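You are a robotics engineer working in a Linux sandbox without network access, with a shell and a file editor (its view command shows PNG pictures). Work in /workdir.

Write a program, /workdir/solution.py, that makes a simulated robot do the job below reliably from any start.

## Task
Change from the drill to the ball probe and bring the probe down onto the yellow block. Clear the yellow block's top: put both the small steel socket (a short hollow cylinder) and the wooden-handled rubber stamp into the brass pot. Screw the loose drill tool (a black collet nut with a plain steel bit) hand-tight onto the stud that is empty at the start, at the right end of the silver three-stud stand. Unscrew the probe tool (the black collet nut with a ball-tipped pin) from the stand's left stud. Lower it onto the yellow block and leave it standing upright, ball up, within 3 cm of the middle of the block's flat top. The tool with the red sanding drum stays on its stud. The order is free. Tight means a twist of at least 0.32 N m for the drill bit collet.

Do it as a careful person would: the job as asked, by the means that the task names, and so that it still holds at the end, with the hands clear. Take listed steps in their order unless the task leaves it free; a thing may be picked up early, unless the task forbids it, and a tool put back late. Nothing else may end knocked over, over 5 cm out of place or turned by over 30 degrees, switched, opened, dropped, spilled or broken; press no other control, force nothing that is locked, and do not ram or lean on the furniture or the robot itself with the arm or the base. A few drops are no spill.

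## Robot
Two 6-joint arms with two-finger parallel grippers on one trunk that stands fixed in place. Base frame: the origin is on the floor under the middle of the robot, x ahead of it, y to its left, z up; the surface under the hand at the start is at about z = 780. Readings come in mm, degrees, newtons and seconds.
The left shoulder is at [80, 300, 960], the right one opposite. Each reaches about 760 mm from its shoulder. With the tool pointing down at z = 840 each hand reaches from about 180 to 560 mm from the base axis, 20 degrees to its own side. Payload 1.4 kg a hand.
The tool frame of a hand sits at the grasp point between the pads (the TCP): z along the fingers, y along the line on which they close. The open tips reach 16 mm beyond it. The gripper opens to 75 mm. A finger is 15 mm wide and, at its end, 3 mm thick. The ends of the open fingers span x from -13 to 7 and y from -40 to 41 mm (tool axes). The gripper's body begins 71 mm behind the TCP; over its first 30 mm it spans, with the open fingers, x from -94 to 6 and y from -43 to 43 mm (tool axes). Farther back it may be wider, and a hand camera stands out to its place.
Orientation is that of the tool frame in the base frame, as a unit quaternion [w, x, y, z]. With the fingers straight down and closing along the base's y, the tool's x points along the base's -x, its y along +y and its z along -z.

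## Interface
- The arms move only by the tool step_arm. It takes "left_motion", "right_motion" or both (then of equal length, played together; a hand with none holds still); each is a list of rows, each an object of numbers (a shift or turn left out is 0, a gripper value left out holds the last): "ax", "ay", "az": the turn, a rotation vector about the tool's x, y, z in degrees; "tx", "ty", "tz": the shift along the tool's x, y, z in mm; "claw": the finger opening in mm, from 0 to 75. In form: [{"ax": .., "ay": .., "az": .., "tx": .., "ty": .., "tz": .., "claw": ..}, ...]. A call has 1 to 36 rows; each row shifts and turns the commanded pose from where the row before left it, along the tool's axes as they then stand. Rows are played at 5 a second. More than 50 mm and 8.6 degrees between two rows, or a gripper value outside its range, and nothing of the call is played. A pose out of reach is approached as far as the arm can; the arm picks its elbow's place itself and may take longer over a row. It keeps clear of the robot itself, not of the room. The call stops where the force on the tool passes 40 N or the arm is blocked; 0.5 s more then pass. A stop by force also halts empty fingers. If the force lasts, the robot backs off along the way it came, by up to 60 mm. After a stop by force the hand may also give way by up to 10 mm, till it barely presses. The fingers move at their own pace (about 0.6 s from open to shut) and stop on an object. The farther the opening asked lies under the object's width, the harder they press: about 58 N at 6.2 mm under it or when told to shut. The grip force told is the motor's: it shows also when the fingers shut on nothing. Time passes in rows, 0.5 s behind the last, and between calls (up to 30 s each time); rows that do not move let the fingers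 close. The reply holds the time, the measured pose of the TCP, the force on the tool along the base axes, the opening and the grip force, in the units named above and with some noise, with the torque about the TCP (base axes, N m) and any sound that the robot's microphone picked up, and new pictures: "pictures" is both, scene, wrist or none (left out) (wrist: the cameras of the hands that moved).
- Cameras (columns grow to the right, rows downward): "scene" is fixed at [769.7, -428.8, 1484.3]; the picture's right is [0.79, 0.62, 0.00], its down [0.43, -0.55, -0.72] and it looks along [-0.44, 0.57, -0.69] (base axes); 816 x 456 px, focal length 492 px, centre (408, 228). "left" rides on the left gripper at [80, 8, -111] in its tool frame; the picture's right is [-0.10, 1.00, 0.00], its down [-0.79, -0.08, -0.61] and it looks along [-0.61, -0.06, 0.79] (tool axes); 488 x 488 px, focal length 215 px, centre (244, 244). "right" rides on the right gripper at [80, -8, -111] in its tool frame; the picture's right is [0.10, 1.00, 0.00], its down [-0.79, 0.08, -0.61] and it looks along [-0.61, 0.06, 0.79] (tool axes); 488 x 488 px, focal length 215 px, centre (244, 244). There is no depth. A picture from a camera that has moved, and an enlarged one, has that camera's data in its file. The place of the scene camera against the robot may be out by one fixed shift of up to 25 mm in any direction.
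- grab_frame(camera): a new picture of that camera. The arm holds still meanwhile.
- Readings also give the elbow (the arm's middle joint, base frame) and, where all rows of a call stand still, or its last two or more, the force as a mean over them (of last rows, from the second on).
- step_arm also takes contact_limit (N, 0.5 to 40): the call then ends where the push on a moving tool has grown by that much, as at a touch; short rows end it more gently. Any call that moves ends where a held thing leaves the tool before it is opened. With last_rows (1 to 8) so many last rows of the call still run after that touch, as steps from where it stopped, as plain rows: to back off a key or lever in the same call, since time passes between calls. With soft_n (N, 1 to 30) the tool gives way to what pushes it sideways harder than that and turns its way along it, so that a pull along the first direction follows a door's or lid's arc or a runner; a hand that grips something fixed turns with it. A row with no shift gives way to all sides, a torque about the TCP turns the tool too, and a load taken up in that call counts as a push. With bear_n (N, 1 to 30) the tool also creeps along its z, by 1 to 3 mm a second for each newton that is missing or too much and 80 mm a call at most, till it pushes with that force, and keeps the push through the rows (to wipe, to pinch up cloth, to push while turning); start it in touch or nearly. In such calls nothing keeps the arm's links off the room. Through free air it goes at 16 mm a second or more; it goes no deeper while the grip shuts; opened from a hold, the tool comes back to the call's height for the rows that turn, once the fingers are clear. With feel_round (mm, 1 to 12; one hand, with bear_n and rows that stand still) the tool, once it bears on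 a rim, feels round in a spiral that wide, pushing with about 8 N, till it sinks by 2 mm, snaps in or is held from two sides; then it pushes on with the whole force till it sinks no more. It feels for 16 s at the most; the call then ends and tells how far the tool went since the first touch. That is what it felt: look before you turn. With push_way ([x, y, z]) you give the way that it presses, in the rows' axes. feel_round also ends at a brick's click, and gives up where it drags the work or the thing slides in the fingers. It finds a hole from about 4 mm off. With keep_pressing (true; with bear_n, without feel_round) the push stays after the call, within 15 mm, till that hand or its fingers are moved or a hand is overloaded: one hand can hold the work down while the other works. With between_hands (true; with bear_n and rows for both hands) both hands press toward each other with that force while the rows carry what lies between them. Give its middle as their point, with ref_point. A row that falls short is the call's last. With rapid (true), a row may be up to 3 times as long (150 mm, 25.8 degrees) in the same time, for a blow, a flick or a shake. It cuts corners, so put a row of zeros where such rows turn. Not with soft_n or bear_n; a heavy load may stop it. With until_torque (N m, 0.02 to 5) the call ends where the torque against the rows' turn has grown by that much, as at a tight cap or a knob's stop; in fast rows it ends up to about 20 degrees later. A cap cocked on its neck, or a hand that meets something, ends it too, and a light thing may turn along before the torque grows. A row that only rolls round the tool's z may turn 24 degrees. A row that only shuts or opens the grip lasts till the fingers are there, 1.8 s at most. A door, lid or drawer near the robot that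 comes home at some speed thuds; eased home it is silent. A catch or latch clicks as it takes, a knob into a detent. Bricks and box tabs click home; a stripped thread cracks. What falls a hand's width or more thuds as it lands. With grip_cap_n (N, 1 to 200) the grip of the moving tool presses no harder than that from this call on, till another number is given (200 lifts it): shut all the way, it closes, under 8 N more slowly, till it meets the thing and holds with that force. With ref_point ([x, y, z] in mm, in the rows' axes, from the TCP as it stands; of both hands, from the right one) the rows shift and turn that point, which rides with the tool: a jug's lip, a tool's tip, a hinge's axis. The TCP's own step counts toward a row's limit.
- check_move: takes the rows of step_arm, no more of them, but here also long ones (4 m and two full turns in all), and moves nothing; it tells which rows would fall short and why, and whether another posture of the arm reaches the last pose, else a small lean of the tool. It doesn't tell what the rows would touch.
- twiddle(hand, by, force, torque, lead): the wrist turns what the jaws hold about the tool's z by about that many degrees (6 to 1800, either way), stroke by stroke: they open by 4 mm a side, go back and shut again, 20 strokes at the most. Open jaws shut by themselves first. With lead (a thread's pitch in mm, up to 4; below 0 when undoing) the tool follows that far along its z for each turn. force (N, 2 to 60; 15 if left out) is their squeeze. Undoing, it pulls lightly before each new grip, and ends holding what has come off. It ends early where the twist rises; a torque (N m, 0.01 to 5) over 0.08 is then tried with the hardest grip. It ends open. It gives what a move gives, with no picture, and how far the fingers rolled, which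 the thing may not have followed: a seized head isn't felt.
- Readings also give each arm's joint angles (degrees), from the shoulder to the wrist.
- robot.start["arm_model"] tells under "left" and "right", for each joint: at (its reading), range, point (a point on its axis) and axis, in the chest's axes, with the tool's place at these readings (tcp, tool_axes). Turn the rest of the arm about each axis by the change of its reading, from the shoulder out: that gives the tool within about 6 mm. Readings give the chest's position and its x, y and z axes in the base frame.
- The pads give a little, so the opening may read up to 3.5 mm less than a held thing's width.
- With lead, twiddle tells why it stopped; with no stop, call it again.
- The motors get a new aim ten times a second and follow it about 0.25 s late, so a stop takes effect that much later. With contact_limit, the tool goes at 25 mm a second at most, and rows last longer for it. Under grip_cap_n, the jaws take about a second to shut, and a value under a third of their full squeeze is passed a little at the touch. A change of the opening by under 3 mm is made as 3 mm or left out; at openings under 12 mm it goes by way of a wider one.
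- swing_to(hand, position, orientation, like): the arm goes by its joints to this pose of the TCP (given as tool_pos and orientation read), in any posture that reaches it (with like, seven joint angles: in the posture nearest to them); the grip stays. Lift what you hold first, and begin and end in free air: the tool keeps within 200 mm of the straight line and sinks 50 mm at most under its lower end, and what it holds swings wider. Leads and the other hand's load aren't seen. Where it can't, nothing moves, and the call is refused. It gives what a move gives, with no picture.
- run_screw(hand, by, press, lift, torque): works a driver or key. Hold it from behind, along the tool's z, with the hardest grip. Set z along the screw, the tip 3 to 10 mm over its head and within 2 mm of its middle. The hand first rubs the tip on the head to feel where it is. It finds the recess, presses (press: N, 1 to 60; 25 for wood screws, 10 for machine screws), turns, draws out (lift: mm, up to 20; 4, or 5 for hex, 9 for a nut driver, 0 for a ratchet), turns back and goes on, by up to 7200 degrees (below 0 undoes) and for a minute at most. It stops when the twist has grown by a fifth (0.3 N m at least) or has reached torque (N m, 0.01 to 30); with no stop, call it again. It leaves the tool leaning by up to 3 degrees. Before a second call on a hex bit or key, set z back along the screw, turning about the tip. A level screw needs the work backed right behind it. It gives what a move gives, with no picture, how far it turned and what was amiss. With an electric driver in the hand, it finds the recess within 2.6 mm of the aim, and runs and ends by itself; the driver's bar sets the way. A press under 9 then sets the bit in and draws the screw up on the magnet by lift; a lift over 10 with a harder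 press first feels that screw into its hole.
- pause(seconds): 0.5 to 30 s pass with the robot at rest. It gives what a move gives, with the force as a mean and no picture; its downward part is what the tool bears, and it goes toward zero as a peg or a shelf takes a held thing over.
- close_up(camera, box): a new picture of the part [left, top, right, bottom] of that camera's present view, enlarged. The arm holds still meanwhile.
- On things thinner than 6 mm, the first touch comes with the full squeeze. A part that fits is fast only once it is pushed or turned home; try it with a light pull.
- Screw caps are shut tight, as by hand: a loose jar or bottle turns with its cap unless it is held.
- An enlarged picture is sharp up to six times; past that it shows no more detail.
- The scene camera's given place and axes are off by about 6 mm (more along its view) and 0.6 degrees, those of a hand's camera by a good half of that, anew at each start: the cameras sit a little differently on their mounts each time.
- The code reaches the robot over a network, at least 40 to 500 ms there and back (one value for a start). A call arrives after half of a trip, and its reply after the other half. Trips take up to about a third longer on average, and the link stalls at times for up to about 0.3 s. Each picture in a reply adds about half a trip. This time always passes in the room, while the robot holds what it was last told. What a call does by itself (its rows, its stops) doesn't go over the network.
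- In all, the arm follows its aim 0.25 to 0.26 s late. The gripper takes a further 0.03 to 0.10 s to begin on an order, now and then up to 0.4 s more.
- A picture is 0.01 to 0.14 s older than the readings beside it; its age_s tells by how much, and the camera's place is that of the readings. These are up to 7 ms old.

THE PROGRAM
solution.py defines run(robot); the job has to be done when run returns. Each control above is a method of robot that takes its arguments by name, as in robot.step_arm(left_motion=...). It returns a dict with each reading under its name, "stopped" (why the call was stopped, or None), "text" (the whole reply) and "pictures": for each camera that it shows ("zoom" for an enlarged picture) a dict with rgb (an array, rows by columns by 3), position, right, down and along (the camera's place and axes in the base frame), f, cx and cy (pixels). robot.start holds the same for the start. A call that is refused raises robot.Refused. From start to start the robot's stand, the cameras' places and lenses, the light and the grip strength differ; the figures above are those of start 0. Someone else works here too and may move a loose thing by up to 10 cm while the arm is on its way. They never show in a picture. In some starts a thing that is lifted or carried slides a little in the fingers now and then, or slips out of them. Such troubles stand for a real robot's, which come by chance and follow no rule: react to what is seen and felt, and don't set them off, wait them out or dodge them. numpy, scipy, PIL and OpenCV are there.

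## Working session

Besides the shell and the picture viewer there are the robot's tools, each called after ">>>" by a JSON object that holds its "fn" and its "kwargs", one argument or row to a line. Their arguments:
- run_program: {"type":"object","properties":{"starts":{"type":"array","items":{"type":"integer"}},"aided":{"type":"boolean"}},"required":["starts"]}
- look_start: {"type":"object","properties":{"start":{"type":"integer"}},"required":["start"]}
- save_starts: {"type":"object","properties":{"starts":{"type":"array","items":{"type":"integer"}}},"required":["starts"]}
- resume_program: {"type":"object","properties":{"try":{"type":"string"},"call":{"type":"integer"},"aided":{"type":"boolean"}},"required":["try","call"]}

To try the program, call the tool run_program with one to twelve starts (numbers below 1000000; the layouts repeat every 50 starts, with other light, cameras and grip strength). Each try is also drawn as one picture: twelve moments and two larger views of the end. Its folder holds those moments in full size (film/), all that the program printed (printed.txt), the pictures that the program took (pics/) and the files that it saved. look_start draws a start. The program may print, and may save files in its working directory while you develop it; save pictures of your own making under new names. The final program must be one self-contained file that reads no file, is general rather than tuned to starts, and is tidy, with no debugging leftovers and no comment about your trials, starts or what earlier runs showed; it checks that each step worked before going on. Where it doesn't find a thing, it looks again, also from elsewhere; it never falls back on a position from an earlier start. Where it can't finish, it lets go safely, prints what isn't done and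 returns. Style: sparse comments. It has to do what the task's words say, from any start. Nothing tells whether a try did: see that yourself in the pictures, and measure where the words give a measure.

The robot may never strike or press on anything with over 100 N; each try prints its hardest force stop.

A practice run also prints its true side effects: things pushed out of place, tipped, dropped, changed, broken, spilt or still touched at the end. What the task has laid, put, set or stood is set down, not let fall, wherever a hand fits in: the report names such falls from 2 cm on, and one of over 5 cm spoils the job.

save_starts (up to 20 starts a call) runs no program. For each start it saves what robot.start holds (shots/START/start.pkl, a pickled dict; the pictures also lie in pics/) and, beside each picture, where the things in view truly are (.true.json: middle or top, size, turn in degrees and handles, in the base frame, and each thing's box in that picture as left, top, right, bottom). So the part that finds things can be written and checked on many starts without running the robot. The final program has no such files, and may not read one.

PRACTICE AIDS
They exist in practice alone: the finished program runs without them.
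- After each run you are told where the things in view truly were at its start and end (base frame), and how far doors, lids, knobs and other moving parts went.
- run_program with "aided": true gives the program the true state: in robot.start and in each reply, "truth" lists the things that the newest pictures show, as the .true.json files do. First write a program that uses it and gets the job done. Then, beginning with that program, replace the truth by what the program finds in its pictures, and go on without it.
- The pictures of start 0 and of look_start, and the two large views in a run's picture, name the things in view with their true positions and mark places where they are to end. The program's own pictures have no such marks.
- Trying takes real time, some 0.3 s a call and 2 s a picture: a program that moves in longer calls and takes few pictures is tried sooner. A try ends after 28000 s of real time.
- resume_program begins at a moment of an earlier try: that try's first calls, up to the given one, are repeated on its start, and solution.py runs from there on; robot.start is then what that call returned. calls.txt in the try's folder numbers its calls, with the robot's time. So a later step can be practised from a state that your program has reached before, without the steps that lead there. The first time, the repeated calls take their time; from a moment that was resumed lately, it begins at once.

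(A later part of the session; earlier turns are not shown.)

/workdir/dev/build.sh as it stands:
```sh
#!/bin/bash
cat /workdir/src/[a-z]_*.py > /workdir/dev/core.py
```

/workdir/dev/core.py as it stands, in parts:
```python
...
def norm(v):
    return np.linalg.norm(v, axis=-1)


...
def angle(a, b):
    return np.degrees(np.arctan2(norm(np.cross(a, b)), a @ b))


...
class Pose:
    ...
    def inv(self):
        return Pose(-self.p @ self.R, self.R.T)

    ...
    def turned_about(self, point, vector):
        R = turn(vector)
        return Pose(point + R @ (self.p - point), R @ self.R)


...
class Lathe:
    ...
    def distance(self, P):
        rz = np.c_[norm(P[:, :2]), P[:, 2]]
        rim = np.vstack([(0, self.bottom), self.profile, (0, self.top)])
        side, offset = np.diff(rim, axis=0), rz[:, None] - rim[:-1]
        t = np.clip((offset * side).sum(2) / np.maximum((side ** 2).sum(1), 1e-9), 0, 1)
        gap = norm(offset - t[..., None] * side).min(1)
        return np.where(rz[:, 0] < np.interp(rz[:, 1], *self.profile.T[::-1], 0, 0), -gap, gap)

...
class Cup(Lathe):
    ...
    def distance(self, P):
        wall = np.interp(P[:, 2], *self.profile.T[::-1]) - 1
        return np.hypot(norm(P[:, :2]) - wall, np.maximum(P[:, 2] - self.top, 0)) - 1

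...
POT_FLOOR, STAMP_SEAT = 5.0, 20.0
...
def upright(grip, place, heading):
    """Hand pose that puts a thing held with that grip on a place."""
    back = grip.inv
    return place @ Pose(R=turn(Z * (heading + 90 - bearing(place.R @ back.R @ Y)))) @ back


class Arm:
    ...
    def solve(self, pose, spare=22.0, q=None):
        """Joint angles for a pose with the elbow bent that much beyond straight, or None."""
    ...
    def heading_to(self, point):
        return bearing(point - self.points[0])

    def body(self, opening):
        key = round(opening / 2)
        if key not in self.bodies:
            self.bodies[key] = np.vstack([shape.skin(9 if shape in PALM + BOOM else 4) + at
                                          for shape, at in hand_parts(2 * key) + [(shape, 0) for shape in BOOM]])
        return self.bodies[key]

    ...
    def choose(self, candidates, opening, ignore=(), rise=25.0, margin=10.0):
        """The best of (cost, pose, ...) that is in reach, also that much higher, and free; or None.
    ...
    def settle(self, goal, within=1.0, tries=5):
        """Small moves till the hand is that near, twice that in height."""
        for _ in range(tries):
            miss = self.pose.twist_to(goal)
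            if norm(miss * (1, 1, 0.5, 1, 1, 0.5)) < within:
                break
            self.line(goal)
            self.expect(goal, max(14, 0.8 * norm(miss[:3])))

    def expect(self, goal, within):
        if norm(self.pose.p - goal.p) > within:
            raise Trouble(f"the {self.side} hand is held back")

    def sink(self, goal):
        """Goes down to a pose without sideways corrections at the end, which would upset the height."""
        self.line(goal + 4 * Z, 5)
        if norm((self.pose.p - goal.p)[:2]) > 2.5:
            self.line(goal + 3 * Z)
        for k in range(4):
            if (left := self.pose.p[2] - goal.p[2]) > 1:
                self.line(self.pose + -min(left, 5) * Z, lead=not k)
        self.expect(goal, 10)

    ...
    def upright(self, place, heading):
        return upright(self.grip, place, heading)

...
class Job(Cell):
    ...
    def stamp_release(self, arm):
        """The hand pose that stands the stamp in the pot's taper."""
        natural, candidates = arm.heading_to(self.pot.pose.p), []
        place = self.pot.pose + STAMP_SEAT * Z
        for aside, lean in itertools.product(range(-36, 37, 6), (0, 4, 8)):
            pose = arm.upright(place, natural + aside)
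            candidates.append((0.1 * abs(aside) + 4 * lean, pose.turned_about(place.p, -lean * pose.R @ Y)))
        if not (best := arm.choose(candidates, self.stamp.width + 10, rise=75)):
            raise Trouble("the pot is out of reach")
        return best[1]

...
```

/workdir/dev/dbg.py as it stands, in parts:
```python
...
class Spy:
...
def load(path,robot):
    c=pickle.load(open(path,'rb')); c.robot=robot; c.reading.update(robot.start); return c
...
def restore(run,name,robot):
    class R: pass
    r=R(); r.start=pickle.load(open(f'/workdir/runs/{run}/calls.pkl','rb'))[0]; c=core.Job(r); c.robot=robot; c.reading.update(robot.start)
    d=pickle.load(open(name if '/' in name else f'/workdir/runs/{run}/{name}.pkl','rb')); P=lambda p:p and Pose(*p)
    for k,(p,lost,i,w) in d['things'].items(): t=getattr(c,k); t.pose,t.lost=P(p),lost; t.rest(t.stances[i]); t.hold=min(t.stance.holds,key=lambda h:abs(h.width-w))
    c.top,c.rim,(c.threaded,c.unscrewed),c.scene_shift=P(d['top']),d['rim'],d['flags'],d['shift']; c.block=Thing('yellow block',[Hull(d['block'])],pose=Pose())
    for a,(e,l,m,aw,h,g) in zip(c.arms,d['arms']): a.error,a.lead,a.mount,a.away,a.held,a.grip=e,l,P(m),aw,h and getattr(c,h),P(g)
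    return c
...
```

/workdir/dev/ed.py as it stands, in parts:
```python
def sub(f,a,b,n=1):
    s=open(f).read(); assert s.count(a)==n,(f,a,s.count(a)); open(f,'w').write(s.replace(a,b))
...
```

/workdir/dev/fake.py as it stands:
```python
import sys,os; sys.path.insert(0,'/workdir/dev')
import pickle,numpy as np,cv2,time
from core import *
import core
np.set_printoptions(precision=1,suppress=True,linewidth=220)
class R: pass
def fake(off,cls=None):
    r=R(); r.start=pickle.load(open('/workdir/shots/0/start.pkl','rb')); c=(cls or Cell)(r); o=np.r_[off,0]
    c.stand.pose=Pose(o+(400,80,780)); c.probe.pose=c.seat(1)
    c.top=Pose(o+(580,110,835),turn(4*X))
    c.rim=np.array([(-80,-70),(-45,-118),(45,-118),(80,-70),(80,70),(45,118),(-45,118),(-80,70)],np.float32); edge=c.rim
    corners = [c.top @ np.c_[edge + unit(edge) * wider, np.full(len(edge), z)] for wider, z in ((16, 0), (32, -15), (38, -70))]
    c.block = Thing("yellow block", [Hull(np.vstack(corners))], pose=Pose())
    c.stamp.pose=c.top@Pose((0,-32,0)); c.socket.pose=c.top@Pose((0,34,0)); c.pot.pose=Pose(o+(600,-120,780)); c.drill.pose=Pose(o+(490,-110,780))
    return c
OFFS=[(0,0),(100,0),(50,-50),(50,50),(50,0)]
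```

```bash
cd /workdir; for s in 85 79 70 73 78; do echo == $s; grep -nE "^X!|^X> (put_in_pot|stamp_release|pick)|^X< stamp" runs/032_start$s/log.txt | head -14; ls runs/032_start$s | grep state | tr '\n' ' '; echo; done; cat dev/plan.py
```

```text
== 85
50:X> pick drill tool
168:X> put_in_pot socket
173:X> pick socket
209:X> pick socket
233:X! put_in_pot: the brass pot was not where it had been
236:X> put_in_pot socket
279:X> put_in_pot stamp
284:X> pick stamp
321:X> pick stamp
336:X> stamp_release
337:X! stamp_release: the pot is out of reach
338:X! put_in_pot: the pot is out of reach
341:X> put_in_pot stamp
344:X> stamp_release
state_021.pkl state_123.pkl state_135.pkl state_147.pkl state_150.pkl state_167.pkl state_173.pkl state_183.pkl state_186.pkl state_187.pkl state_200.pkl state_212.pkl state_215.pkl state_227.pkl state_228.pkl state_241.pkl state_244.pkl state_255.pkl state_269.pkl state_272.pkl state_282.pkl state_297.pkl state_300.pkl state_314.pkl state_330.pkl state_333.pkl state_472.pkl state_484.pkl state_490.pkl state_500.pkl state_501.pkl state_515.pkl state_518.pkl state_531.pkl state_543.pkl state_546.pkl state_559.pkl state_575.pkl state_578.pkl state_591.pkl state_602.pkl state_605.pkl state_619.pkl state_633.pkl state_636.pkl 
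== 79
50:X> pick drill tool
165:X> put_in_pot socket
170:X> pick socket
208:X> pick socket
213:X! pick: the socket was not where it had been
214:X! put_in_pot: the socket was not where it had been
217:X> put_in_pot socket
220:X> pick socket
266:X> put_in_pot stamp
269:X> pick stamp
283:X> stamp_release
284:X! stamp_release: the pot is out of reach
285:X! put_in_pot: the pot is out of reach
288:X> put_in_pot stamp
state_021.pkl state_120.pkl state_133.pkl state_146.pkl state_149.pkl state_153.pkl state_175.pkl state_178.pkl state_179.pkl state_190.pkl state_191.pkl state_204.pkl state_207.pkl state_221.pkl state_233.pkl state_236.pkl state_249.pkl state_261.pkl state_264.pkl state_276.pkl state_290.pkl state_293.pkl state_429.pkl state_430.pkl state_431.pkl state_443.pkl state_446.pkl state_456.pkl state_457.pkl state_470.pkl state_473.pkl state_483.pkl state_484.pkl state_496.pkl state_499.pkl state_508.pkl state_509.pkl state_521.pkl state_527.pkl state_537.pkl state_538.pkl state_553.pkl state_556.pkl state_565.pkl state_575.pkl state_578.pkl state_604.pkl state_607.pkl state_619.pkl state_633.pkl state_644.pkl 
== 70
52:X> pick drill tool
166:X> put_in_pot socket
171:X> pick socket
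211:X> pick socket
264:X> put_in_pot stamp
267:X> pick stamp
284:X> stamp_release
285:X! stamp_release: the pot is out of reach
286:X! put_in_pot: the pot is out of reach
289:X> put_in_pot stamp
292:X> stamp_release
293:X! stamp_release: the pot is out of reach
294:X! put_in_pot: the pot is out of reach
321:X> put_in_pot stamp
state_023.pkl state_121.pkl state_136.pkl state_147.pkl state_152.pkl state_179.pkl state_184.pkl state_185.pkl state_199.pkl state_200.pkl state_215.pkl state_218.pkl state_227.pkl state_241.pkl state_244.pkl state_271.pkl state_274.pkl state_279.pkl state_413.pkl state_424.pkl state_430.pkl 
== 73
50:X> pick drill tool
169:X> put_in_pot socket
174:X> pick socket
209:X> pick socket
253:X> put_in_pot stamp
256:X> pick stamp
273:X> stamp_release
274:X! stamp_release: the pot is out of reach
275:X! put_in_pot: the pot is out of reach
278:X> put_in_pot stamp
281:X> stamp_release
282:X! stamp_release: the pot is out of reach
283:X! put_in_pot: the pot is out of reach
309:X> put_in_pot stamp
state_021.pkl state_123.pkl state_135.pkl state_146.pkl state_149.pkl state_170.pkl state_173.pkl state_174.pkl state_188.pkl state_189.pkl state_203.pkl state_206.pkl state_221.pkl state_237.pkl state_240.pkl state_253.pkl state_264.pkl state_267.pkl state_296.pkl state_299.pkl state_312.pkl state_460.pkl state_471.pkl state_477.pkl 
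== 78
50:X> pick drill tool
168:X> put_in_pot socket
173:X> pick socket
208:X> pick socket
213:X! pick: the socket was not where it had been
214:X! put_in_pot: the socket was not where it had been
217:X> put_in_pot socket
220:X> pick socket
267:X> put_in_pot stamp
270:X> pick stamp
284:X> stamp_release
285:X! stamp_release: the pot is out of reach
286:X! put_in_pot: the pot is out of reach
289:X> put_in_pot stamp
state_021.pkl state_123.pkl state_134.pkl state_146.pkl state_149.pkl state_153.pkl state_174.pkl state_177.pkl state_180.pkl state_190.pkl state_191.pkl state_205.pkl state_208.pkl state_217.pkl state_228.pkl state_231.pkl state_259.pkl state_262.pkl state_274.pkl state_413.pkl state_423.pkl state_431.pkl 
from fake import *
def virtual(c,talk=True):
    j3=lambda a,p:int(a.solve(p,3)[2])
    def pick(arm,thing,g):
        if not g: raise Trouble('reach')
        thing.hold=g.hold; arm.held,arm.grip=thing,g.pose.inv@thing.pose
        if talk: print('  pick',thing.name,arm.side,'tilt',g.tilt,'J3',j3(arm,g.pose),g.hold[:2])
        c.trace+=arm.side[0]
    def sd(arm,place,asides=AROUND):
        t=arm.held; pose=c.stand_for(arm,t,arm.grip,place,asides)
        if not pose: raise Trouble('set')
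        q=pose@arm.grip; t.pose=Pose(place.p,swing(q.axis,place.axis)@q.R); arm.held=None
        if talk: print('  set',place.p,'lean %.0f tilt %.0f head %.0f'%(angle(q.axis,place.axis),angle(pose.axis,-Z),wrap(bearing(pose.R@Y)-90)),arm.solve(pose,3))
    c.pick,c.set_down,c.trace=pick,sd,''
    return j3
if __name__=='__main__':
  for off in OFFS:
    c=fake(off,Job); print(off); L,Rr=c.left,c.right; j3=virtual(c)
    c.fetch(c.drill,SLANTS)
    h=c.sweep(Rr,c.drill,c.seat(-1)); print('  sweep',int(h[-1]-h[0])); Rr.held=None; c.drill.pose=c.seat(-1)
    for thing in c.socket,c.stamp:
        arm,pot=Rr,c.pot; t=time.time()
        c.fetch(thing, c.tilts_for_pot(thing)); c.reading['right_grip_width']=thing.width-1.5
        r=(c.stamp_release if thing is c.stamp else c.socket_release)(arm)
        print('  release tilt %.0f low %.0f lean %.0f'%(angle(r.axis,-Z),(r@arm.grip@thing.skin)[:,2].min()-787,angle((r@arm.grip).axis,Z)),'J3',j3(arm,r),'%.1fs'%(time.time()-t)); arm.held=None; thing.pose=None
    g=c.grasp_for(L,c.probe,c.top,SLANTS,[NUT_HOLD]); L.grip=holding(Pose(),NUT_HOLD,0,g.tilt).inv; h=c.sweep(L,c.probe,c.seat(1)); print('  probe tilt',g[3],'J3',j3(L,g[1]),'sweep',int(h[-1]-h[0]))
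    L.held=c.probe; c.carry(L,c.probe,[c.top])
```

```bash
cd /workdir/dev; cat > t8.py <<'E'
import os,sys; os.chdir('/tmp'); sys.path.insert(0,'/workdir/dev')
from dbg import *
import core
def state(run,n):
    start,calls=pickle.load(open(f'/workdir/runs/{run}/calls.pkl','rb'))
    class Rb: pass
    rb=Rb(); rd=dict(start)
    for _,k,r in calls[:n]: rd.update(r)
    rb.start=rd; return restore(run,f'state_{n:03d}',rb)
if __name__=='__main__':
  for run,n in (('032_start85',227),('032_start79',204),('032_start70',199),('032_start73',188),('032_start78',205)):
    import glob
    for f in sorted(glob.glob(f'/workdir/runs/{run}/state_*.pkl')):
        d=pickle.load(open(f,'rb'))
        if d['arms'][1][4]=='stamp': break
    n=int(f[-7:-4]); c=state(run,n); a=c.right
    print(run,n,'pot',c.pot.pose.p,'grip',a.grip.p,'tilt %.0f'%angle(a.grip.inv.axis,-Z))
    natural=a.heading_to(c.pot.pose.p); place=c.pot.pose+STAMP_SEAT*Z; P=a.body(c.stamp.width+10); fing=P[:,2]>-55
    for lean in 0,4,8:
        pose=a.upright(place,natural); pose=pose.turned_about(place.p,-lean*pose.R@Y)
        print('   lean',lean,'reach',a.solve(pose,19) is not None,a.solve(pose+75*Z,19) is not None,'fingers-pot %.1f'%c.pot.distance(pose@P[fing]),'body-pot %.1f'%c.pot.distance(pose@P[~fing]))
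E
python t8.py
```

```text
032_start85 227 pot [ 624.7 -115.4  781.7] grip [43.2 -0.3 40.4] tilt 55
   lean 0 reach True True fingers-pot 2.0 body-pot 32.6
   lean 4 reach True True fingers-pot -0.8 body-pot 33.6
   lean 8 reach True True fingers-pot -1.0 body-pot 35.4
032_start79 190 pot [ 652.8 -118.3  779.9] grip [45.2  0.1 33.4] tilt 60
   lean 0 reach True True fingers-pot -0.8 body-pot 27.8
   lean 4 reach True True fingers-pot -0.8 body-pot 29.7
   lean 8 reach True True fingers-pot -1.0 body-pot 32.3
032_start70 199 pot [ 594.4 -121.   781.1] grip [33.8  0.5 45.5] tilt 45
   lean 0 reach True True fingers-pot 2.7 body-pot 34.3
   lean 4 reach True True fingers-pot -0.4 body-pot 34.4
   lean 8 reach True True fingers-pot -0.7 body-pot 35.3
032_start73 188 pot [649.6 -79.8 780.7] grip [49.6  0.3 35.1] tilt 60
   lean 0 reach True True fingers-pot 2.8 body-pot 30.5
   lean 4 reach True True fingers-pot 0.4 body-pot 31.8
   lean 8 reach True True fingers-pot -0.7 body-pot 33.9
032_start78 190 pot [648.1 -74.1 784. ] grip [39.9  0.3 34. ] tilt 59
   lean 0 reach True True fingers-pot -0.9 body-pot 27.1
   lean 4 reach True True fingers-pot -0.7 body-pot 29.4
   lean 8 reach True True fingers-pot -1.0 body-pot 32.4
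```

```bash
cd /workdir/dev; cat ed.py; python - <<'E'
from ed import *
sub(J,'''        place = self.pot.pose + STAMP_SEAT * Z
        for aside, lean in itertools.product(range(-36, 37, 6), (0, 4, 8)):
            pose = arm.upright(place, natural + aside)
            candidates.append((0.1 * abs(aside) + 4 * lean, pose.turned_about(place.p, -lean * pose.R @ Y)))
        if not (best := arm.choose(candidates, self.stamp.width + 10, rise=75)):
''','''        place, opening = self.pot.pose + STAMP_SEAT * Z, self.stamp.width + 10
        for aside, lean in itertools.product(range(-36, 37, 6), (0, 4, 8)):
            pose = arm.upright(place, natural + aside)
            pose = pose.turned_about(place.p, -lean * pose.R @ Y)
            gap = min(6, self.pot.distance(pose @ arm.body(opening)))
            candidates.append((0.1 * abs(aside) + 4 * lean - 2 * gap, pose))
        if not (best := arm.choose(candidates, opening, [self.pot], 75)):
''')
sub(A,'max(14, 0.8 * norm(miss[:3]))','max(22, 0.8 * norm(miss[:3]))')
sub(A,'self.expect(goal, 10)','self.expect(goal, 14)')
E
./build.sh; awk 'length>130{print FILENAME": "FNR": "length}' ../src/*; python plan.py
```

```text
def sub(f,a,b,n=1):
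    s=open(f).read(); assert s.count(a)==n,(f,a,s.count(a)); open(f,'w').write(s.replace(a,b))
def between(f,a,b,new):
    s=open(f).read(); i=s.index(a); j=s.index(b,i); open(f,'w').write(s[:i]+new+s[j:])
G,V,A,C,J=('/workdir/src/'+n for n in('a_geom.py','b_vision.py','c_arm.py','d_cell.py','e_job.py'))
../src/b_vision.py: 197: 133
../src/d_cell.py: 166: 136
../src/d_cell.py: 169: 141
../src/d_cell.py: 179: 134
../src/e_job.py: 161: 134
../src/e_job.py: 262: 139
../src/e_job.py: 488: 132
(0, 0)
  pick drill tool right tilt 20 J3 87 (13, 41.5)
  sweep 120
  pick socket left tilt 25 J3 55 (17, 17.8)
  set [520.   38.2 830. ] lean 0 tilt 23 head -42 [ 30.2  50.3  61.2  46.   88.4 -11.8]
  pick socket right tilt 25 J3 50 (17, 17.8)
  release tilt 35 low 16 lean 10 J3 62 2.9s
  pick stamp right tilt 45 J3 53 (62, 31.5)
  release tilt 45 low 13 lean 0 J3 85 0.3s
  probe tilt 25 J3 49 sweep 120
  set [580. 110. 835.] lean 0 tilt 24 head -20 [21.5 56.9 49.1 50.4 94.  -0.3]
(100, 0)
  pick drill tool right tilt 25 J3 55 (13, 41.5)
  sweep 120
  pick socket left tilt 45 J3 49 (17, 17.8)
  set [620.   38.2 830. ] lean 0 tilt 42 head -61 [ 20.4  62.7  43.9  38.6  65.6 -33.6]
  pick socket right tilt 45 J3 49 (17, 17.8)
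  release tilt 53 low 37 lean 8 J3 47 5.6s
  pick stamp left tilt 50 J3 43 (62, 31.5)
  set [632.   38.2 830. ] lean 0 tilt 47 head -49 [ 21.4  55.   53.4  27.3  72.2 -21. ]
  pick stamp right tilt 55 J3 61 (62, 31.5)
  release tilt 55 low 13 lean 0 J3 61 1.2s
  probe tilt 50 J3 59 sweep 120
  set [680. 110. 835.] lean 0 tilt 49 head -17 [18.2 57.6 59.2 14.4 93.3 -2.2]
(50, -50)
  pick drill tool right tilt 20 J3 75 (13, 41.5)
  sweep 120
  pick socket left tilt 35 J3 42 (17, 17.8)
  set [570.  -11.8 830. ] lean 0 tilt 32 head -43 [ 31.2  60.   46.   41.8  85.9 -11.9]
  pick socket right tilt 30 J3 52 (17, 17.8)
  release tilt 38 low 19 lean 8 J3 49 3.5s
  pick stamp right tilt 50 J3 56 (62, 31.5)
  release tilt 50 low 13 lean 0 J3 80 0.3s
  probe tilt 40 J3 50 sweep 120
  set [630.  60. 835.] lean 0 tilt 39 head -23 [24.  58.9 50.8 31.9 93.6 -1.4]
(50, 50)
  pick drill tool right tilt 20 J3 57 (13, 41.5)
  sweep 120
  pick socket left tilt 30 J3 47 (17, 17.8)
  set [570.   88.2 830. ] lean 0 tilt 27 head -47 [ 21.6  52.1  58.9  43.1  81.2 -23.6]
  pick socket right tilt 45 J3 59 (17, 17.8)
  release tilt 47 low 31 lean 2 J3 53 4.6s
  pick stamp right tilt 60 J3 43 (62, 31.5)
  release tilt 60 low 13 lean 0 J3 82 0.3s
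  probe tilt 35 J3 58 sweep 120
  set [630. 160. 835.] lean 0 tilt 34 head -14 [15.2 53.8 58.2 33.9 94.  -1.1]
(50, 0)
  pick drill tool right tilt 20 J3 68 (13, 41.5)
  sweep 120
  pick socket left tilt 35 J3 54 (17, 17.8)
  set [570.   38.2 830. ] lean 0 tilt 32 head -51 [ 25.5  53.5  58.   38.4  78.7 -23.4]
  pick socket right tilt 35 J3 50 (17, 17.8)
  release tilt 41 low 25 lean 6 J3 48 3.6s
  pick stamp right tilt 60 J3 62 (62, 31.5)
  release tilt 60 low 13 lean 0 J3 89 0.3s
  probe tilt 40 J3 62 sweep 120
  set [630. 110. 835.] lean 0 tilt 39 head -18 [19.7 52.9 62.1 26.3 93.7 -1.4]
```

```bash
cd /workdir; cat src/a_geom.py; cat src/b_vision.py
```

```text
"""Clears the yellow block into the brass pot, mounts the drill tool and stands the probe tool on the block.

Lengths are in mm and angles in degrees. Things are found by fitting their outlines to the pictures;
the stand serves as the target on which both arms are calibrated.
"""
import itertools
from contextlib import suppress
from typing import NamedTuple

import cv2
import numpy as np
from scipy.optimize import least_squares, minimize
from scipy.spatial import ConvexHull, cKDTree
from scipy.spatial.transform import Rotation

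TABLE = 780.0
STRAIGHT_ELBOW = 14.0
X, Y, Z = np.eye(3)


class Trouble(Exception):
    pass


class Moved(Trouble):
    pass


# ---------------------------------------------------------------- geometry

def norm(v):
    return np.linalg.norm(v, axis=-1)


def unit(v):
    return v / np.maximum(norm(v), 1e-9)[..., None]


def turn(vector):
    return Rotation.from_rotvec(np.array(vector, float), degrees=True).as_matrix()


def turn_of(R):
    return Rotation.from_matrix(R).as_rotvec(degrees=True)


def angle(a, b):
    return np.degrees(np.arctan2(norm(np.cross(a, b)), a @ b))


def swing(a, b):
    return turn(unit(np.cross(a, b)) * angle(a, b))


def wrap(degrees, period=360):
    return (degrees + period / 2) % period - period / 2


def bearing(v):
    return np.degrees(np.arctan2(v[1], v[0]))


def square(axes):
    u, _, vt = np.linalg.svd(np.array(axes, float).T)
    return u @ vt


def aimed(heading, tilt):
    """Hand orientation: fingers down, then tilted forward along the heading."""
    return turn(Z * heading) @ turn(-Y * tilt) @ np.diag([-1.0, 1, -1])


def grid(centre, reach, step):
    k = np.arange(-(reach // step), reach // step + 1) * step
    cells = np.array(list(itertools.product(k, k)), float)
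    return cells[norm(cells) <= reach] + np.asarray(centre)[:2]


class Pose:
    def __init__(self, p=(0, 0, 0), R=np.eye(3)):
        self.p, self.R = np.array(p, float), R

    def __matmul__(self, other):
        if isinstance(other, Pose):
            return Pose(self.p + self.R @ other.p, self.R @ other.R)
        return np.asarray(other, float) @ self.R.T + self.p

    def __add__(self, shift):
        return Pose(self.p + shift, self.R)

    @property
    def inv(self):
        return Pose(-self.p @ self.R, self.R.T)

    @property
    def axis(self):
        return self.R[:, 2]

    def moved(self, twist):
        return Pose(self.p + twist[:3], turn(twist[3:]) @ self.R)

    def twist_to(self, other):
        return np.r_[other.p - self.p, turn_of(other.R @ self.R.T)]

    def turned_about(self, point, vector):
        R = turn(vector)
        return Pose(point + R @ (self.p - point), R @ self.R)


def along(a, b, step):
    n = max(1, round(norm(b - a) / step))
    return a + np.outer((np.arange(n) + 0.5) / n, b - a), np.tile(unit(b - a), (n, 1))


def joined(pieces):
    return [np.concatenate(column) for column in zip(*pieces)]


class Lathe:
    """Solid of revolution from (radius, height) pairs; rings are further circles that show as edges."""

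    def __init__(self, profile, rings=()):
        self.profile, self.rings = np.array(profile, float), rings
        self.radius, self.top = self.profile.max(0)
        self.bottom = self.profile[0, 1]

    @staticmethod
    def circle(r, z, step):
        a = np.linspace(0, 2 * np.pi, max(10, int(6.3 * r / step)), endpoint=False)
        return np.c_[r * np.cos(a), r * np.sin(a), 0 * a + z], np.c_[-np.sin(a), np.cos(a), 0 * a]

    def edges(self, eye, step):
        pieces = [self.circle(r, z, step) for r, z in self.rings if eye[2] - z > 0.25 * norm(eye)]
        away, azimuth = max(norm(eye[:2]), 1e-6), np.arctan2(eye[1], eye[0])
        rim = np.vstack([(0, self.bottom), self.profile, (0, self.top)])
        for before, (r, z), after in zip(rim, rim[1:], rim[2:]):
            (r0, z0), (r1, z1) = (r, z) - before, after - (r, z)
            if r > 0.5:
                P, T = self.circle(r, z, step)
                out, up = P[:, :2] @ eye[:2] / r - r, eye[2] - z
                seen = (z0 * out > r0 * up) ^ (z1 * out > r1 * up)
                pieces.append((P[seen], T[seen]))
            if z1 > 0 and abs(cos := (r + r1 * (eye[2] - z) / z1) / away) < 1:
                for a in azimuth + np.arccos(cos) * np.array([1, -1]):
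                    radial = np.array([np.cos(a), np.sin(a), 0])
                    pieces.append(along(r * radial + z * Z, (r + r1) * radial + (z + z1) * Z, step))
        return joined(pieces)

    def hides(self, P, eye):
        way = unit(eye - P)
        middle = (self.top + self.bottom) / 2 * Z - P
        size = np.hypot(self.radius, (self.top - self.bottom) / 2)
        near = norm(np.cross(middle, way)) < size
        start = np.maximum((middle * way).sum(1) - size, 0.6)[near]
        ray = P[near, None] + way[near, None] * (start[:, None] + 2 * size * np.linspace(0, 1, 40) ** 1.5)[..., None]
        heights = self.profile[:, 1] + 1e-6 * np.arange(len(self.profile))
        hidden = np.zeros(len(P), bool)
        hidden[near] = (norm(ray[..., :2]) < np.interp(ray[..., 2], heights, self.profile[:, 0], 0, 0) - 0.02).any(1)
        return hidden

    def distance(self, P):
        rz = np.c_[norm(P[:, :2]), P[:, 2]]
        rim = np.vstack([(0, self.bottom), self.profile, (0, self.top)])
        side, offset = np.diff(rim, axis=0), rz[:, None] - rim[:-1]
        t = np.clip((offset * side).sum(2) / np.maximum((side ** 2).sum(1), 1e-9), 0, 1)
        gap = norm(offset - t[..., None] * side).min(1)
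        return np.where(rz[:, 0] < np.interp(rz[:, 1], *self.profile.T[::-1], 0, 0), -gap, gap)

    def skin(self, step):
        rim = np.vstack([(0, self.bottom), self.profile])
        rings = np.vstack([self.profile] + [along(a, b, step)[0] for a, b in zip(rim, rim[1:])])
        return np.vstack([self.circle(r, z, step)[0] for r, z in rings])


class Cup(Lathe):
    """Open vessel; distances are to its wall."""

    def distance(self, P):
        wall = np.interp(P[:, 2], *self.profile.T[::-1]) - 1
        return np.hypot(norm(P[:, :2]) - wall, np.maximum(P[:, 2] - self.top, 0)) - 1

    def hides(self, P, eye):
        inside = (norm(P[:, :2]) < np.interp(P[:, 2], *self.profile.T[::-1]) - 1) & (P[:, 2] < self.top - 1)
        crossing = P + (eye - P) * ((self.top - P[:, 2]) / (eye[2] - P[:, 2]))[:, None]
        return np.where(inside, norm(crossing[:, :2]) > self.radius - 3, super().hides(P, eye))


class Hull:
    """Convex solid."""

    def __init__(self, corners):
        self.corners = np.array(corners, float)
        hull = ConvexHull(self.corners)
        self.planes, self.faces = hull.equations, hull.simplices
        self.seams = [(*np.delete(hull.simplices[i], k), i, j)
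                      for i, others in enumerate(hull.neighbors) for k, j in enumerate(others) if j > i]

    def edges(self, eye, step):
        facing = self.planes @ np.r_[eye, 1] > 0
        ends = [self.corners[[a, b]] for a, b, i, j in self.seams if facing[i] != facing[j]]
        return joined(along(a, b, step) for a, b in ends if norm(b - a) > 4)

    def hides(self, P, eye):
        height = P @ self.planes[:, :3].T + self.planes[:, 3] + 0.05
        rate = (eye - P) @ self.planes[:, :3].T
        t = -height / np.where(abs(rate) < 1e-9, 1e-9, rate)
        return np.where(rate < 0, t, 0).max(1).clip(0) < np.where(rate >= 0, t, 1).min(1).clip(max=1)

    def distance(self, P):
        return (P @ self.planes[:, :3].T + self.planes[:, 3]).max(1)

    def skin(self, step):
        points = []
        for a, b, c in self.corners[self.faces]:
            n = int(max(norm(b - a), norm(c - a), norm(c - b)) / step) + 1
            points += [a + (i * (b - a) + j * (c - a)) / n for i in range(n + 1) for j in range(n + 1 - i)]
        points = np.vstack([self.corners, points])
        return points[np.unique((points / step).round(), axis=0, return_index=True)[1]]


def box(low, high, chamfer=0.0):
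    middle, half = np.add(high, low) / 2, np.subtract(high, low) / 2
    return Hull([middle + sign * (half - chamfer * (1 - keep))
                 for sign in np.array(list(itertools.product((-1, 1), repeat=3))) for keep in np.eye(3)])


class Hold(NamedTuple):
    """A grip: its height over the thing's footprint, its width, the hand headings that suit if not all do,
    the point of the pads that it uses, the room that the hand should keep, and its place along the footprint's x."""
    height: float = 0.0
    width: float = 0.0
    ways: tuple = ()
    pad: tuple = (-1, 0, 10)
    margin: float = 10.0
    ahead: float = 0.0


class Stance(NamedTuple):
    """A way to rest: points that show the thing's colour, its holds, the turns that look different, and its own frame."""
    spots: np.ndarray = np.zeros((0, 3))
    holds: tuple = (Hold(),)
    yaws: tuple = (0,)
    body: Pose = Pose()


class Thing:
    """Rigid set of shapes. Its pose is that of its footprint; lean is the angle from which it rights itself."""

    def __init__(self, name, parts, colours=(), upright=Stance(), lean=10, pose=None):
        self.name, self.pose, self.lost = name, pose, False
        self.colours, self.stances, self.lean = colours, [upright], lean
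        self.parts = [part if isinstance(part, tuple) else (part, np.zeros(3)) for part in parts]
        self.points = np.vstack([shape.skin(7) + at for shape, at in self.parts])
        self.rest(upright)

    def may_lie(self, dip, at, *holds, roll=0):
        """Adds a stance on the side, tip toward x and dipping that much; the first hold is across the axis at that height."""
        R = turn((90 + dip) * Y) @ turn(roll * Z)
        body = Pose((-at * R[0, 2], 0, -(self.points @ R[2]).min()), R)
        height = (body @ (at * Z))[2]
        spots = np.array([(x, y, 1.4 * height) for x in (-6, -2, 2, 6) for y in (-2, 2)])
        across = self.hold._replace(height=max(height, 10.5), ways=(180,) if roll else (0, 180))
        self.stances.append(Stance(spots, (across, *holds), range(0, 360, 15), body))

    def rest(self, stance):
        self.stance, self.skin, self.hold = stance, stance.body @ self.points, stance.holds[0]
        self.centre = (self.skin.min(0) + self.skin.max(0)) / 2
        self.size = norm(self.skin - self.centre).max()

    @property
    def standing(self):
        return self.stance is self.stances[0]

    @property
    def width(self):
        return self.hold.width

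    @property
    def headroom(self):
        """How far the hand has to rise from its grasp to be clear above the thing."""
        return self.skin[:, 2].max() - self.hold.height + 30

    def hides(self, P, eye, pose=None):
        back = ((pose or self.pose) @ self.stance.body).inv
        return np.any([shape.hides(back @ P - at, back @ eye - at) for shape, at in self.parts], axis=0)

    def distance(self, P):
        local = (self.pose @ self.stance.body).inv @ P[norm(P - self.pose @ self.centre) < self.size + 45]
        return min(shape.distance(local - at).min() for shape, at in self.parts) if len(local) else 45.0

    def outline(self, pose, eye, step):
        body = pose @ self.stance.body
        P, T = joined((P + at, T) for shape, at in self.parts for P, T in [shape.edges(body.inv @ eye - at, step)])
        seen = ~self.hides(body @ P, eye, pose)
        return body @ P[seen], T[seen] @ body.R.T


# ---------------------------------------------------------------- shapes of the parts and of the hand

NUT = [(18.1, 0), (20.8, 2), (20.8, 15.8), (16.9, 22)]
DRILL = Lathe(NUT + [(3, 22), (3, 72), (0, 74)])
PROBE = Lathe(NUT + [(13, 22), (13, 42), (11, 44), (2, 44), (2, 66), (4.8, 70), (3.5, 72.5), (0, 74.5)])
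DRUM = Lathe(NUT + [(3, 22), (3, 45), (11, 45), (11, 73), (10, 74)])
STUD = Lathe([(14.75, 16), (14.75, 42)])
PLATE = box((-35, -135, 0), (35, 135, 16), 1.9)
STUD_PITCH, NUT_SEAT = 85.0, 36.0
THREAD, PITCH = 5.5, 1.5
POT = Cup([(36.1, 0), (41.8, 80)], rings=[(41.8, 80), (40, 80)])
POT_FLOOR, STAMP_SEAT = 5.0, 20.0
SOCKET = Lathe([(8.7, 0), (9.2, 0.6), (9.2, 27.3), (8.6, 28)], rings=[(8.6, 28), (6.9, 28)])
STAMP = [box((-13.5, -29, 0), (13.5, 29, 3.5), 0.3), box((-15.6, -30.8, 3), (15.6, 30.8, 17), 1.5),
         Lathe([(8.7, 17), (7.2, 36.6), (12.4, 49.7), (15.5, 58), (15.8, 66.3), (14.3, 70.8), (8.6, 75), (0.6, 78.7)])]

# Finger in the tool frame, y from its pad: the edges that the hand camera sees, and cuts (z, back x, thickness).
FINGER_EDGE = np.array([(7, 21.8, -48), (6.6, 16.9, -35.2), (5.9, 7.4, -10.3), (5.9, 2.7, 15.5), (5.5, 1.6, 16.9),
                        (4.5, 0.4, 17.2), (-5, 0.2, 17.2), (-12.5, 0, 7.4), (-25.1, 0.6, -5.2), (-46.1, 2, -29.3)])
FINGER_CUTS = [(17, -5.5, 2.5), (-10, -30, 7.5), (-35, -54, 17), (-50, -90, 23), (-71, -94, 27)]
FINGER = [[Hull([(x, side * y, z) for z, back, thick in cuts for x, y in ((6, 0), (6, thick), (back, 0), (back, thick / 2))])
           for cuts in zip(FINGER_CUTS, FINGER_CUTS[1:])] for side in (1, -1)]
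PALM = [box((-94, -43, -101), (7, 43, -61)), box((-76, -32, -190), (-12, 32, -101))]
BOOM = [box((-12, -14, -122), (70, 14, -106)), box((66, -24, -136), (102, 24, -98))]


def hand_parts(opening):
    fingers = [(piece, side * opening / 2 * Y) for side, pieces in zip((1, -1), FINGER) for piece in pieces]
    return fingers + [(piece, np.zeros(3)) for piece in PALM]


# ---------------------------------------------------------------- vision

# Ranges of brightness, hue and saturation.
ANY = (-999, 999)
BRICK, BRASS, WOOD = (ANY, (8, 38), (0.36, 9)), (ANY, (58, 100), (0.4, 9)), (ANY, (35, 66), (0.25, 9))
YELLOW, BLACK, STEEL = (ANY, (45, 110), (0.2, 9)), ((-9, 0.1), ANY, (-1, 0.15)), (ANY, ANY, (-1, 0.27))
DARK = ((-9, -0.8), ANY, ANY)
WAYS = np.arange(8) * np.pi / 8


class View:
    """A picture with its camera pose (x right, y down, z along) and what blocks its sight."""

    def __init__(self, picture, pose=None, grey=np.zeros(3), blockers=()):
        self.pose = pose or Pose(picture["position"], square([picture[k] for k in ("right", "down", "along")]))
        self.f, self.c = picture["f"], np.array([picture["cx"], picture["cy"]]) - 0.5
        self.log = cv2.GaussianBlur(np.log(picture["rgb"].astype(np.float32) + 20), (0, 0), 0.8)
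        self.extent = np.array(self.log.shape[1::-1])
        self.grey, self.blockers = grey, list(blockers)

    def project(self, P):
        local = self.pose.inv @ P
        return self.c + self.f * local[..., :2] / np.maximum(local[..., 2:], 1)

    def rays(self, uv):
        return np.concatenate([(uv - self.c) / self.f, np.ones_like(uv[..., :1])], -1) @ self.pose.R.T

    def cast(self, uv, plane):
        rays = self.rays(uv)
        return self.pose.p + rays * ((plane.p - self.pose.p) @ plane.axis / (rays @ plane.axis))[..., None]

    def scale(self, point):
        return self.f / max((point - self.pose.p) @ self.pose.axis, 40)

    def shows(self, P, others=()):
        uv = self.project(P)
        seen = ((uv > 2) & (uv < self.extent - 3)).all(-1)
        for thing in [*self.blockers, *others]:
            seen[seen] = ~thing.hides(P[seen], self.pose.p)
        return seen

    def sample(self, uv):
        uv = uv.astype(np.float32)
        return cv2.remap(self.log, uv[..., 0], uv[..., 1], cv2.INTER_LINEAR, borderMode=cv2.BORDER_REPLICATE)

    def normals(self, P, T):
        uv = self.project(P)
        t = unit(self.project(P + 0.1 * T) - uv)
        return uv, np.c_[-t[:, 1], t[:, 0]]

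    def tones(self):
        """Brightness against the picture's median, hue (0 red, 90 yellow) and saturation."""
        r, g, b = np.moveaxis(cv2.blur(self.log, (3, 3)) - self.grey, -1, 0)
        return g - np.median(g), np.degrees(np.arctan2(g - b, r - g)), np.hypot(r - g, g - b)

    def mask(self, *colours):
        """Pixels that have any of the colours; all pixels if none is given."""
        tones = self.tones()
        inside = [np.all([(tone > low) & (tone < high) for tone, (low, high) in zip(tones, colour)], axis=0)
                  for colour in colours or [(ANY, ANY, ANY)]]
        return np.any(inside, axis=0)

    def edge_maps(self, pixels):
        """Edge strength in eight directions, spread over that many pixels."""
        smooth = cv2.GaussianBlur(self.log, (0, 0), max(0.5, pixels / 5))
        gx, gy = (cv2.Sobel(smooth, -1, *d) * max(1, pixels / 5) / 8 for d in ((1, 0), (0, 1)))
        across = [np.minimum(norm(gx * np.cos(a) + gy * np.sin(a)) / 0.08, 1) for a in WAYS]
        spread = np.ones((2 * int(pixels / 2) + 1,) * 2)
        return np.array([cv2.dilate((across[k] - 0.8 * across[k - 4]).astype(np.float32), spread) for k in range(8)])

    def nearest_edges(self, uv, normal, reach):
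        """Offset and weight of the best edge along each normal; edges that run askew do not count."""
        steps = np.arange(-reach - 1, reach + 1.01, 0.5)
        line = uv[:, None] + normal[:, None] * steps[:, None]
        sideways = normal[:, None, ::-1] * (1.5, -1.5)
        profiles = [self.sample(line + k * sideways) for k in (-1, 0, 1)]
        profile, skew = sum(profiles) / 3, norm(profiles[0] - profiles[2])[:, 1:-1] / 3
        slope, steps = norm(profile[:, 2:] - profile[:, :-2]), steps[2:-2]
        before, here, after = slope[:, :-2], slope[:, 1:-1], slope[:, 2:]
        peaks = (here >= before) & (here > after) & (skew[:, 1:-1] < 0.55 * here)
        merit = np.minimum(here, 0.2) * peaks * np.exp(-1.5 * (steps / reach) ** 2)
        best = np.arange(len(uv)), merit.argmax(1)
        a, b, c = before[best], here[best], after[best]
        offset = steps[best[1]] + 0.25 * (a - c) / np.minimum(a - 2 * b + c, -1e-6)
        found = merit[best] > 0.015
        return np.where(found, offset, 0), np.minimum(b / 0.1, 1) * found


def align(outline, pose, view, sd, reaches, slack=0.35):
    """Fits a pose so that outline(pose) lies on edges; gives it, the share that does and its information."""
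    prior, stiffness = pose, np.diag(1 / np.square(sd))
    for reach in reaches:
        P, T = outline(pose)
        if len(P) <= 5:
            return pose, 0.0, stiffness
        scale, local = view.scale(P.mean(0)), pose.inv @ P
        uv, normal = view.normals(P, T)
        pixels = np.clip(reach * scale, 2, 30)
        offset, weight = view.nearest_edges(uv, normal, pixels)
        target = uv + normal * offset[:, None]
        for _ in range(3):
            P = pose @ local
            uv = view.project(P)
            miss = ((target - uv) * normal).sum(1)
            rate = np.stack([((view.project(P + 0.01 * e) - uv) * normal).sum(1) / 0.01 for e in np.eye(3)], 1)
            J = np.c_[rate, np.radians(np.cross(P - pose.p, rate))]
            w = weight / (1 + (miss / (0.4 * pixels)) ** 2) ** 2 / (0.6 * pixels) ** 2
            info = J.T @ (J * w[:, None])
            pose = pose.moved(np.linalg.solve(info + stiffness, stiffness @ pose.twist_to(prior) + J.T @ (w * miss)))
    near = abs(miss) < max(1.0, slack * scale)
    # Edges have to show in every direction, or a groove in the bench would pass for a lying part.
    facing = (normal @ [np.cos(WAYS), np.sin(WAYS)]) ** 4 + 1e-6
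    weakest = ((near & (weight > 0.3)) @ facing / facing.sum(0)).min()
    return pose, min((near & (weight > 0.2)).mean(), weakest + 0.25), info


def fit(thing, pose, view, sd, others=(), reaches=(4, 3, 2, 1.2, 0.8)):
    def outline(pose):
        step = max(1.0, 2 / view.scale(pose @ thing.centre), thing.size / 60)
        P, T = thing.outline(pose, view.pose.p, step)
        seen = view.shows(P, others)
        return P[seen], T[seen]

    return align(outline, pose, view, sd, reaches, max(0.35, thing.size / 90))


def best_first(matches):
    return sorted(matches, key=lambda match: -match[0])


def lookup(image, uv, *layer):
    u, v = np.moveaxis(uv.round().astype(int), -1, 0)
    h, w = image.shape[-2:]
    return image[(*layer, v.clip(0, h - 1), u.clip(0, w - 1))] * ((u >= 0) & (u < w) & (v >= 0) & (v < h))


def edge_scores(view, maps, P, T, shifts):
    """Mean edge strength under the outline for each shift of it."""
    normal = view.normals(P, T)[1]
    way = np.round(np.arctan2(normal[:, 1], normal[:, 0]) * 8 / np.pi).astype(int) % 8
    return lookup(maps, view.project(P + shifts[:, None]), way).mean(1)


def scan(thing, view, places, attitudes, step, count, mask):
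    """The best few poses among all attitudes shifted to all places, by edges and colour."""
    places = places[view.shows(places + attitudes[0] @ thing.centre)]
    maps, scored = {}, []
    cells = np.unique((places + 25) // 50, axis=0, return_inverse=True)[1].ravel()
    for cell, attitude in itertools.product(np.unique(cells), attitudes):
        here = places[cells == cell]
        colour = lookup(mask, view.project(attitude @ thing.stance.spots + here[:, None])).mean(1)
        here, colour = here[colour > 0.45], colour[colour > 0.45]
        if len(here):
            middle = attitude + here.mean(0)
            pixels = 2 * int(np.clip(step * view.scale(middle.p) / 2 + 0.5, 1, 8)) + 1
            if pixels not in maps:
                maps[pixels] = view.edge_maps(pixels)
            P, T = thing.outline(middle, view.pose.p, max(2.0, thing.size / 20))
            score = edge_scores(view, maps[pixels], P, T, here - here.mean(0)) * (0.5 + colour / 2)
            scored += [(score[i], attitude + here[i]) for i in np.argsort(-score)[:12]]
    best = []
    for _, pose in best_first(scored):
        gaps = [other.twist_to(pose) for other in best]
        if all(norm(gap[:3]) > 2 * step or norm(gap[3:]) > 20 for gap in gaps):
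            best.append(pose)
        if len(best) == count:
            break
    return best


def detect(thing, view, places, attitudes, step, sd, others=(), colour=(), guesses=(), count=4, shown=0.4):
    """Matches as (share of the outline found, pose, information), the best first."""
    matches, mask = [], view.mask(*colour)
    reaches = [r * max(1, step / 3) for r in (4, 3, 2)] + [2, 1.2, 0.8]
    for guess in [*guesses, *scan(thing, view, places, attitudes, step, count, mask)]:
        pose, share, info = fit(thing, guess, view, sd, others, reaches)
        share *= min(1, view.shows(thing.outline(pose, view.pose.p, thing.size / 15)[0], others).mean() / shown)
        spots = pose @ thing.stance.spots
        if not colour or lookup(mask, view.project(spots[view.shows(spots, others)])).sum() > 0.4 * len(spots):
            matches.append((share, pose, info))
    return best_first(matches) or [(0.0, None, None)]


def finger_outline(opening):
    lines = [(FINGER_EDGE + opening / 2 * Y) * (1, side, 1) for side in (1, -1)]
    return joined(along(a, b, 1.0) for line in lines for a, b in zip(line, line[1:]))


def find_fingers(view, opening):
    """Shift of the fingers from where a view in the tool frame should show them, and the share of their edges found."""
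    P, T = finger_outline(opening)
    depths = np.arange(-16, 17, 2.0)[:, None] * view.pose.axis
    shifts = ((grid((0, 0), 12, 1.0) @ view.pose.R[:, :2].T)[:, None] + depths).reshape(-1, 3)
    scores = edge_scores(view, view.edge_maps(3), P[::3], T[::3], shifts)
    pose, share, _ = align(lambda pose: (pose @ P, T), Pose(shifts[scores.argmax()]), view, [5] * 3 + [0.01] * 3, (1.5, 1, 0.7, 0.7))
    return pose.p, share


def ring_pixels(view, others):
    """Pixels of long dark grey lines on bright yellow."""
    light, _, saturation = view.tones()
    yellow = view.mask(YELLOW)
    if not yellow.any():
        return np.zeros((0, 2))
    level = np.percentile(light[yellow], 75)
    yellow &= light > level - 0.45
    disc = cv2.getStructuringElement(cv2.MORPH_ELLIPSE, (27, 27))
    dark = cv2.morphologyEx(yellow.astype(np.uint8), cv2.MORPH_CLOSE, disc) > 0
    dark &= (light < level - 0.3) & (saturation < 0.8 * np.median(saturation[yellow]))
    _, labels, stats, _ = cv2.connectedComponentsWithStats(dark.astype(np.uint8))
    uv = np.argwhere(dark & (norm(stats[:, 2:4]) > 60)[labels])[:, ::-1].astype(float)
    return uv[view.shows(view.cast(uv, Pose((TABLE + 55) * Z)), others)]
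```

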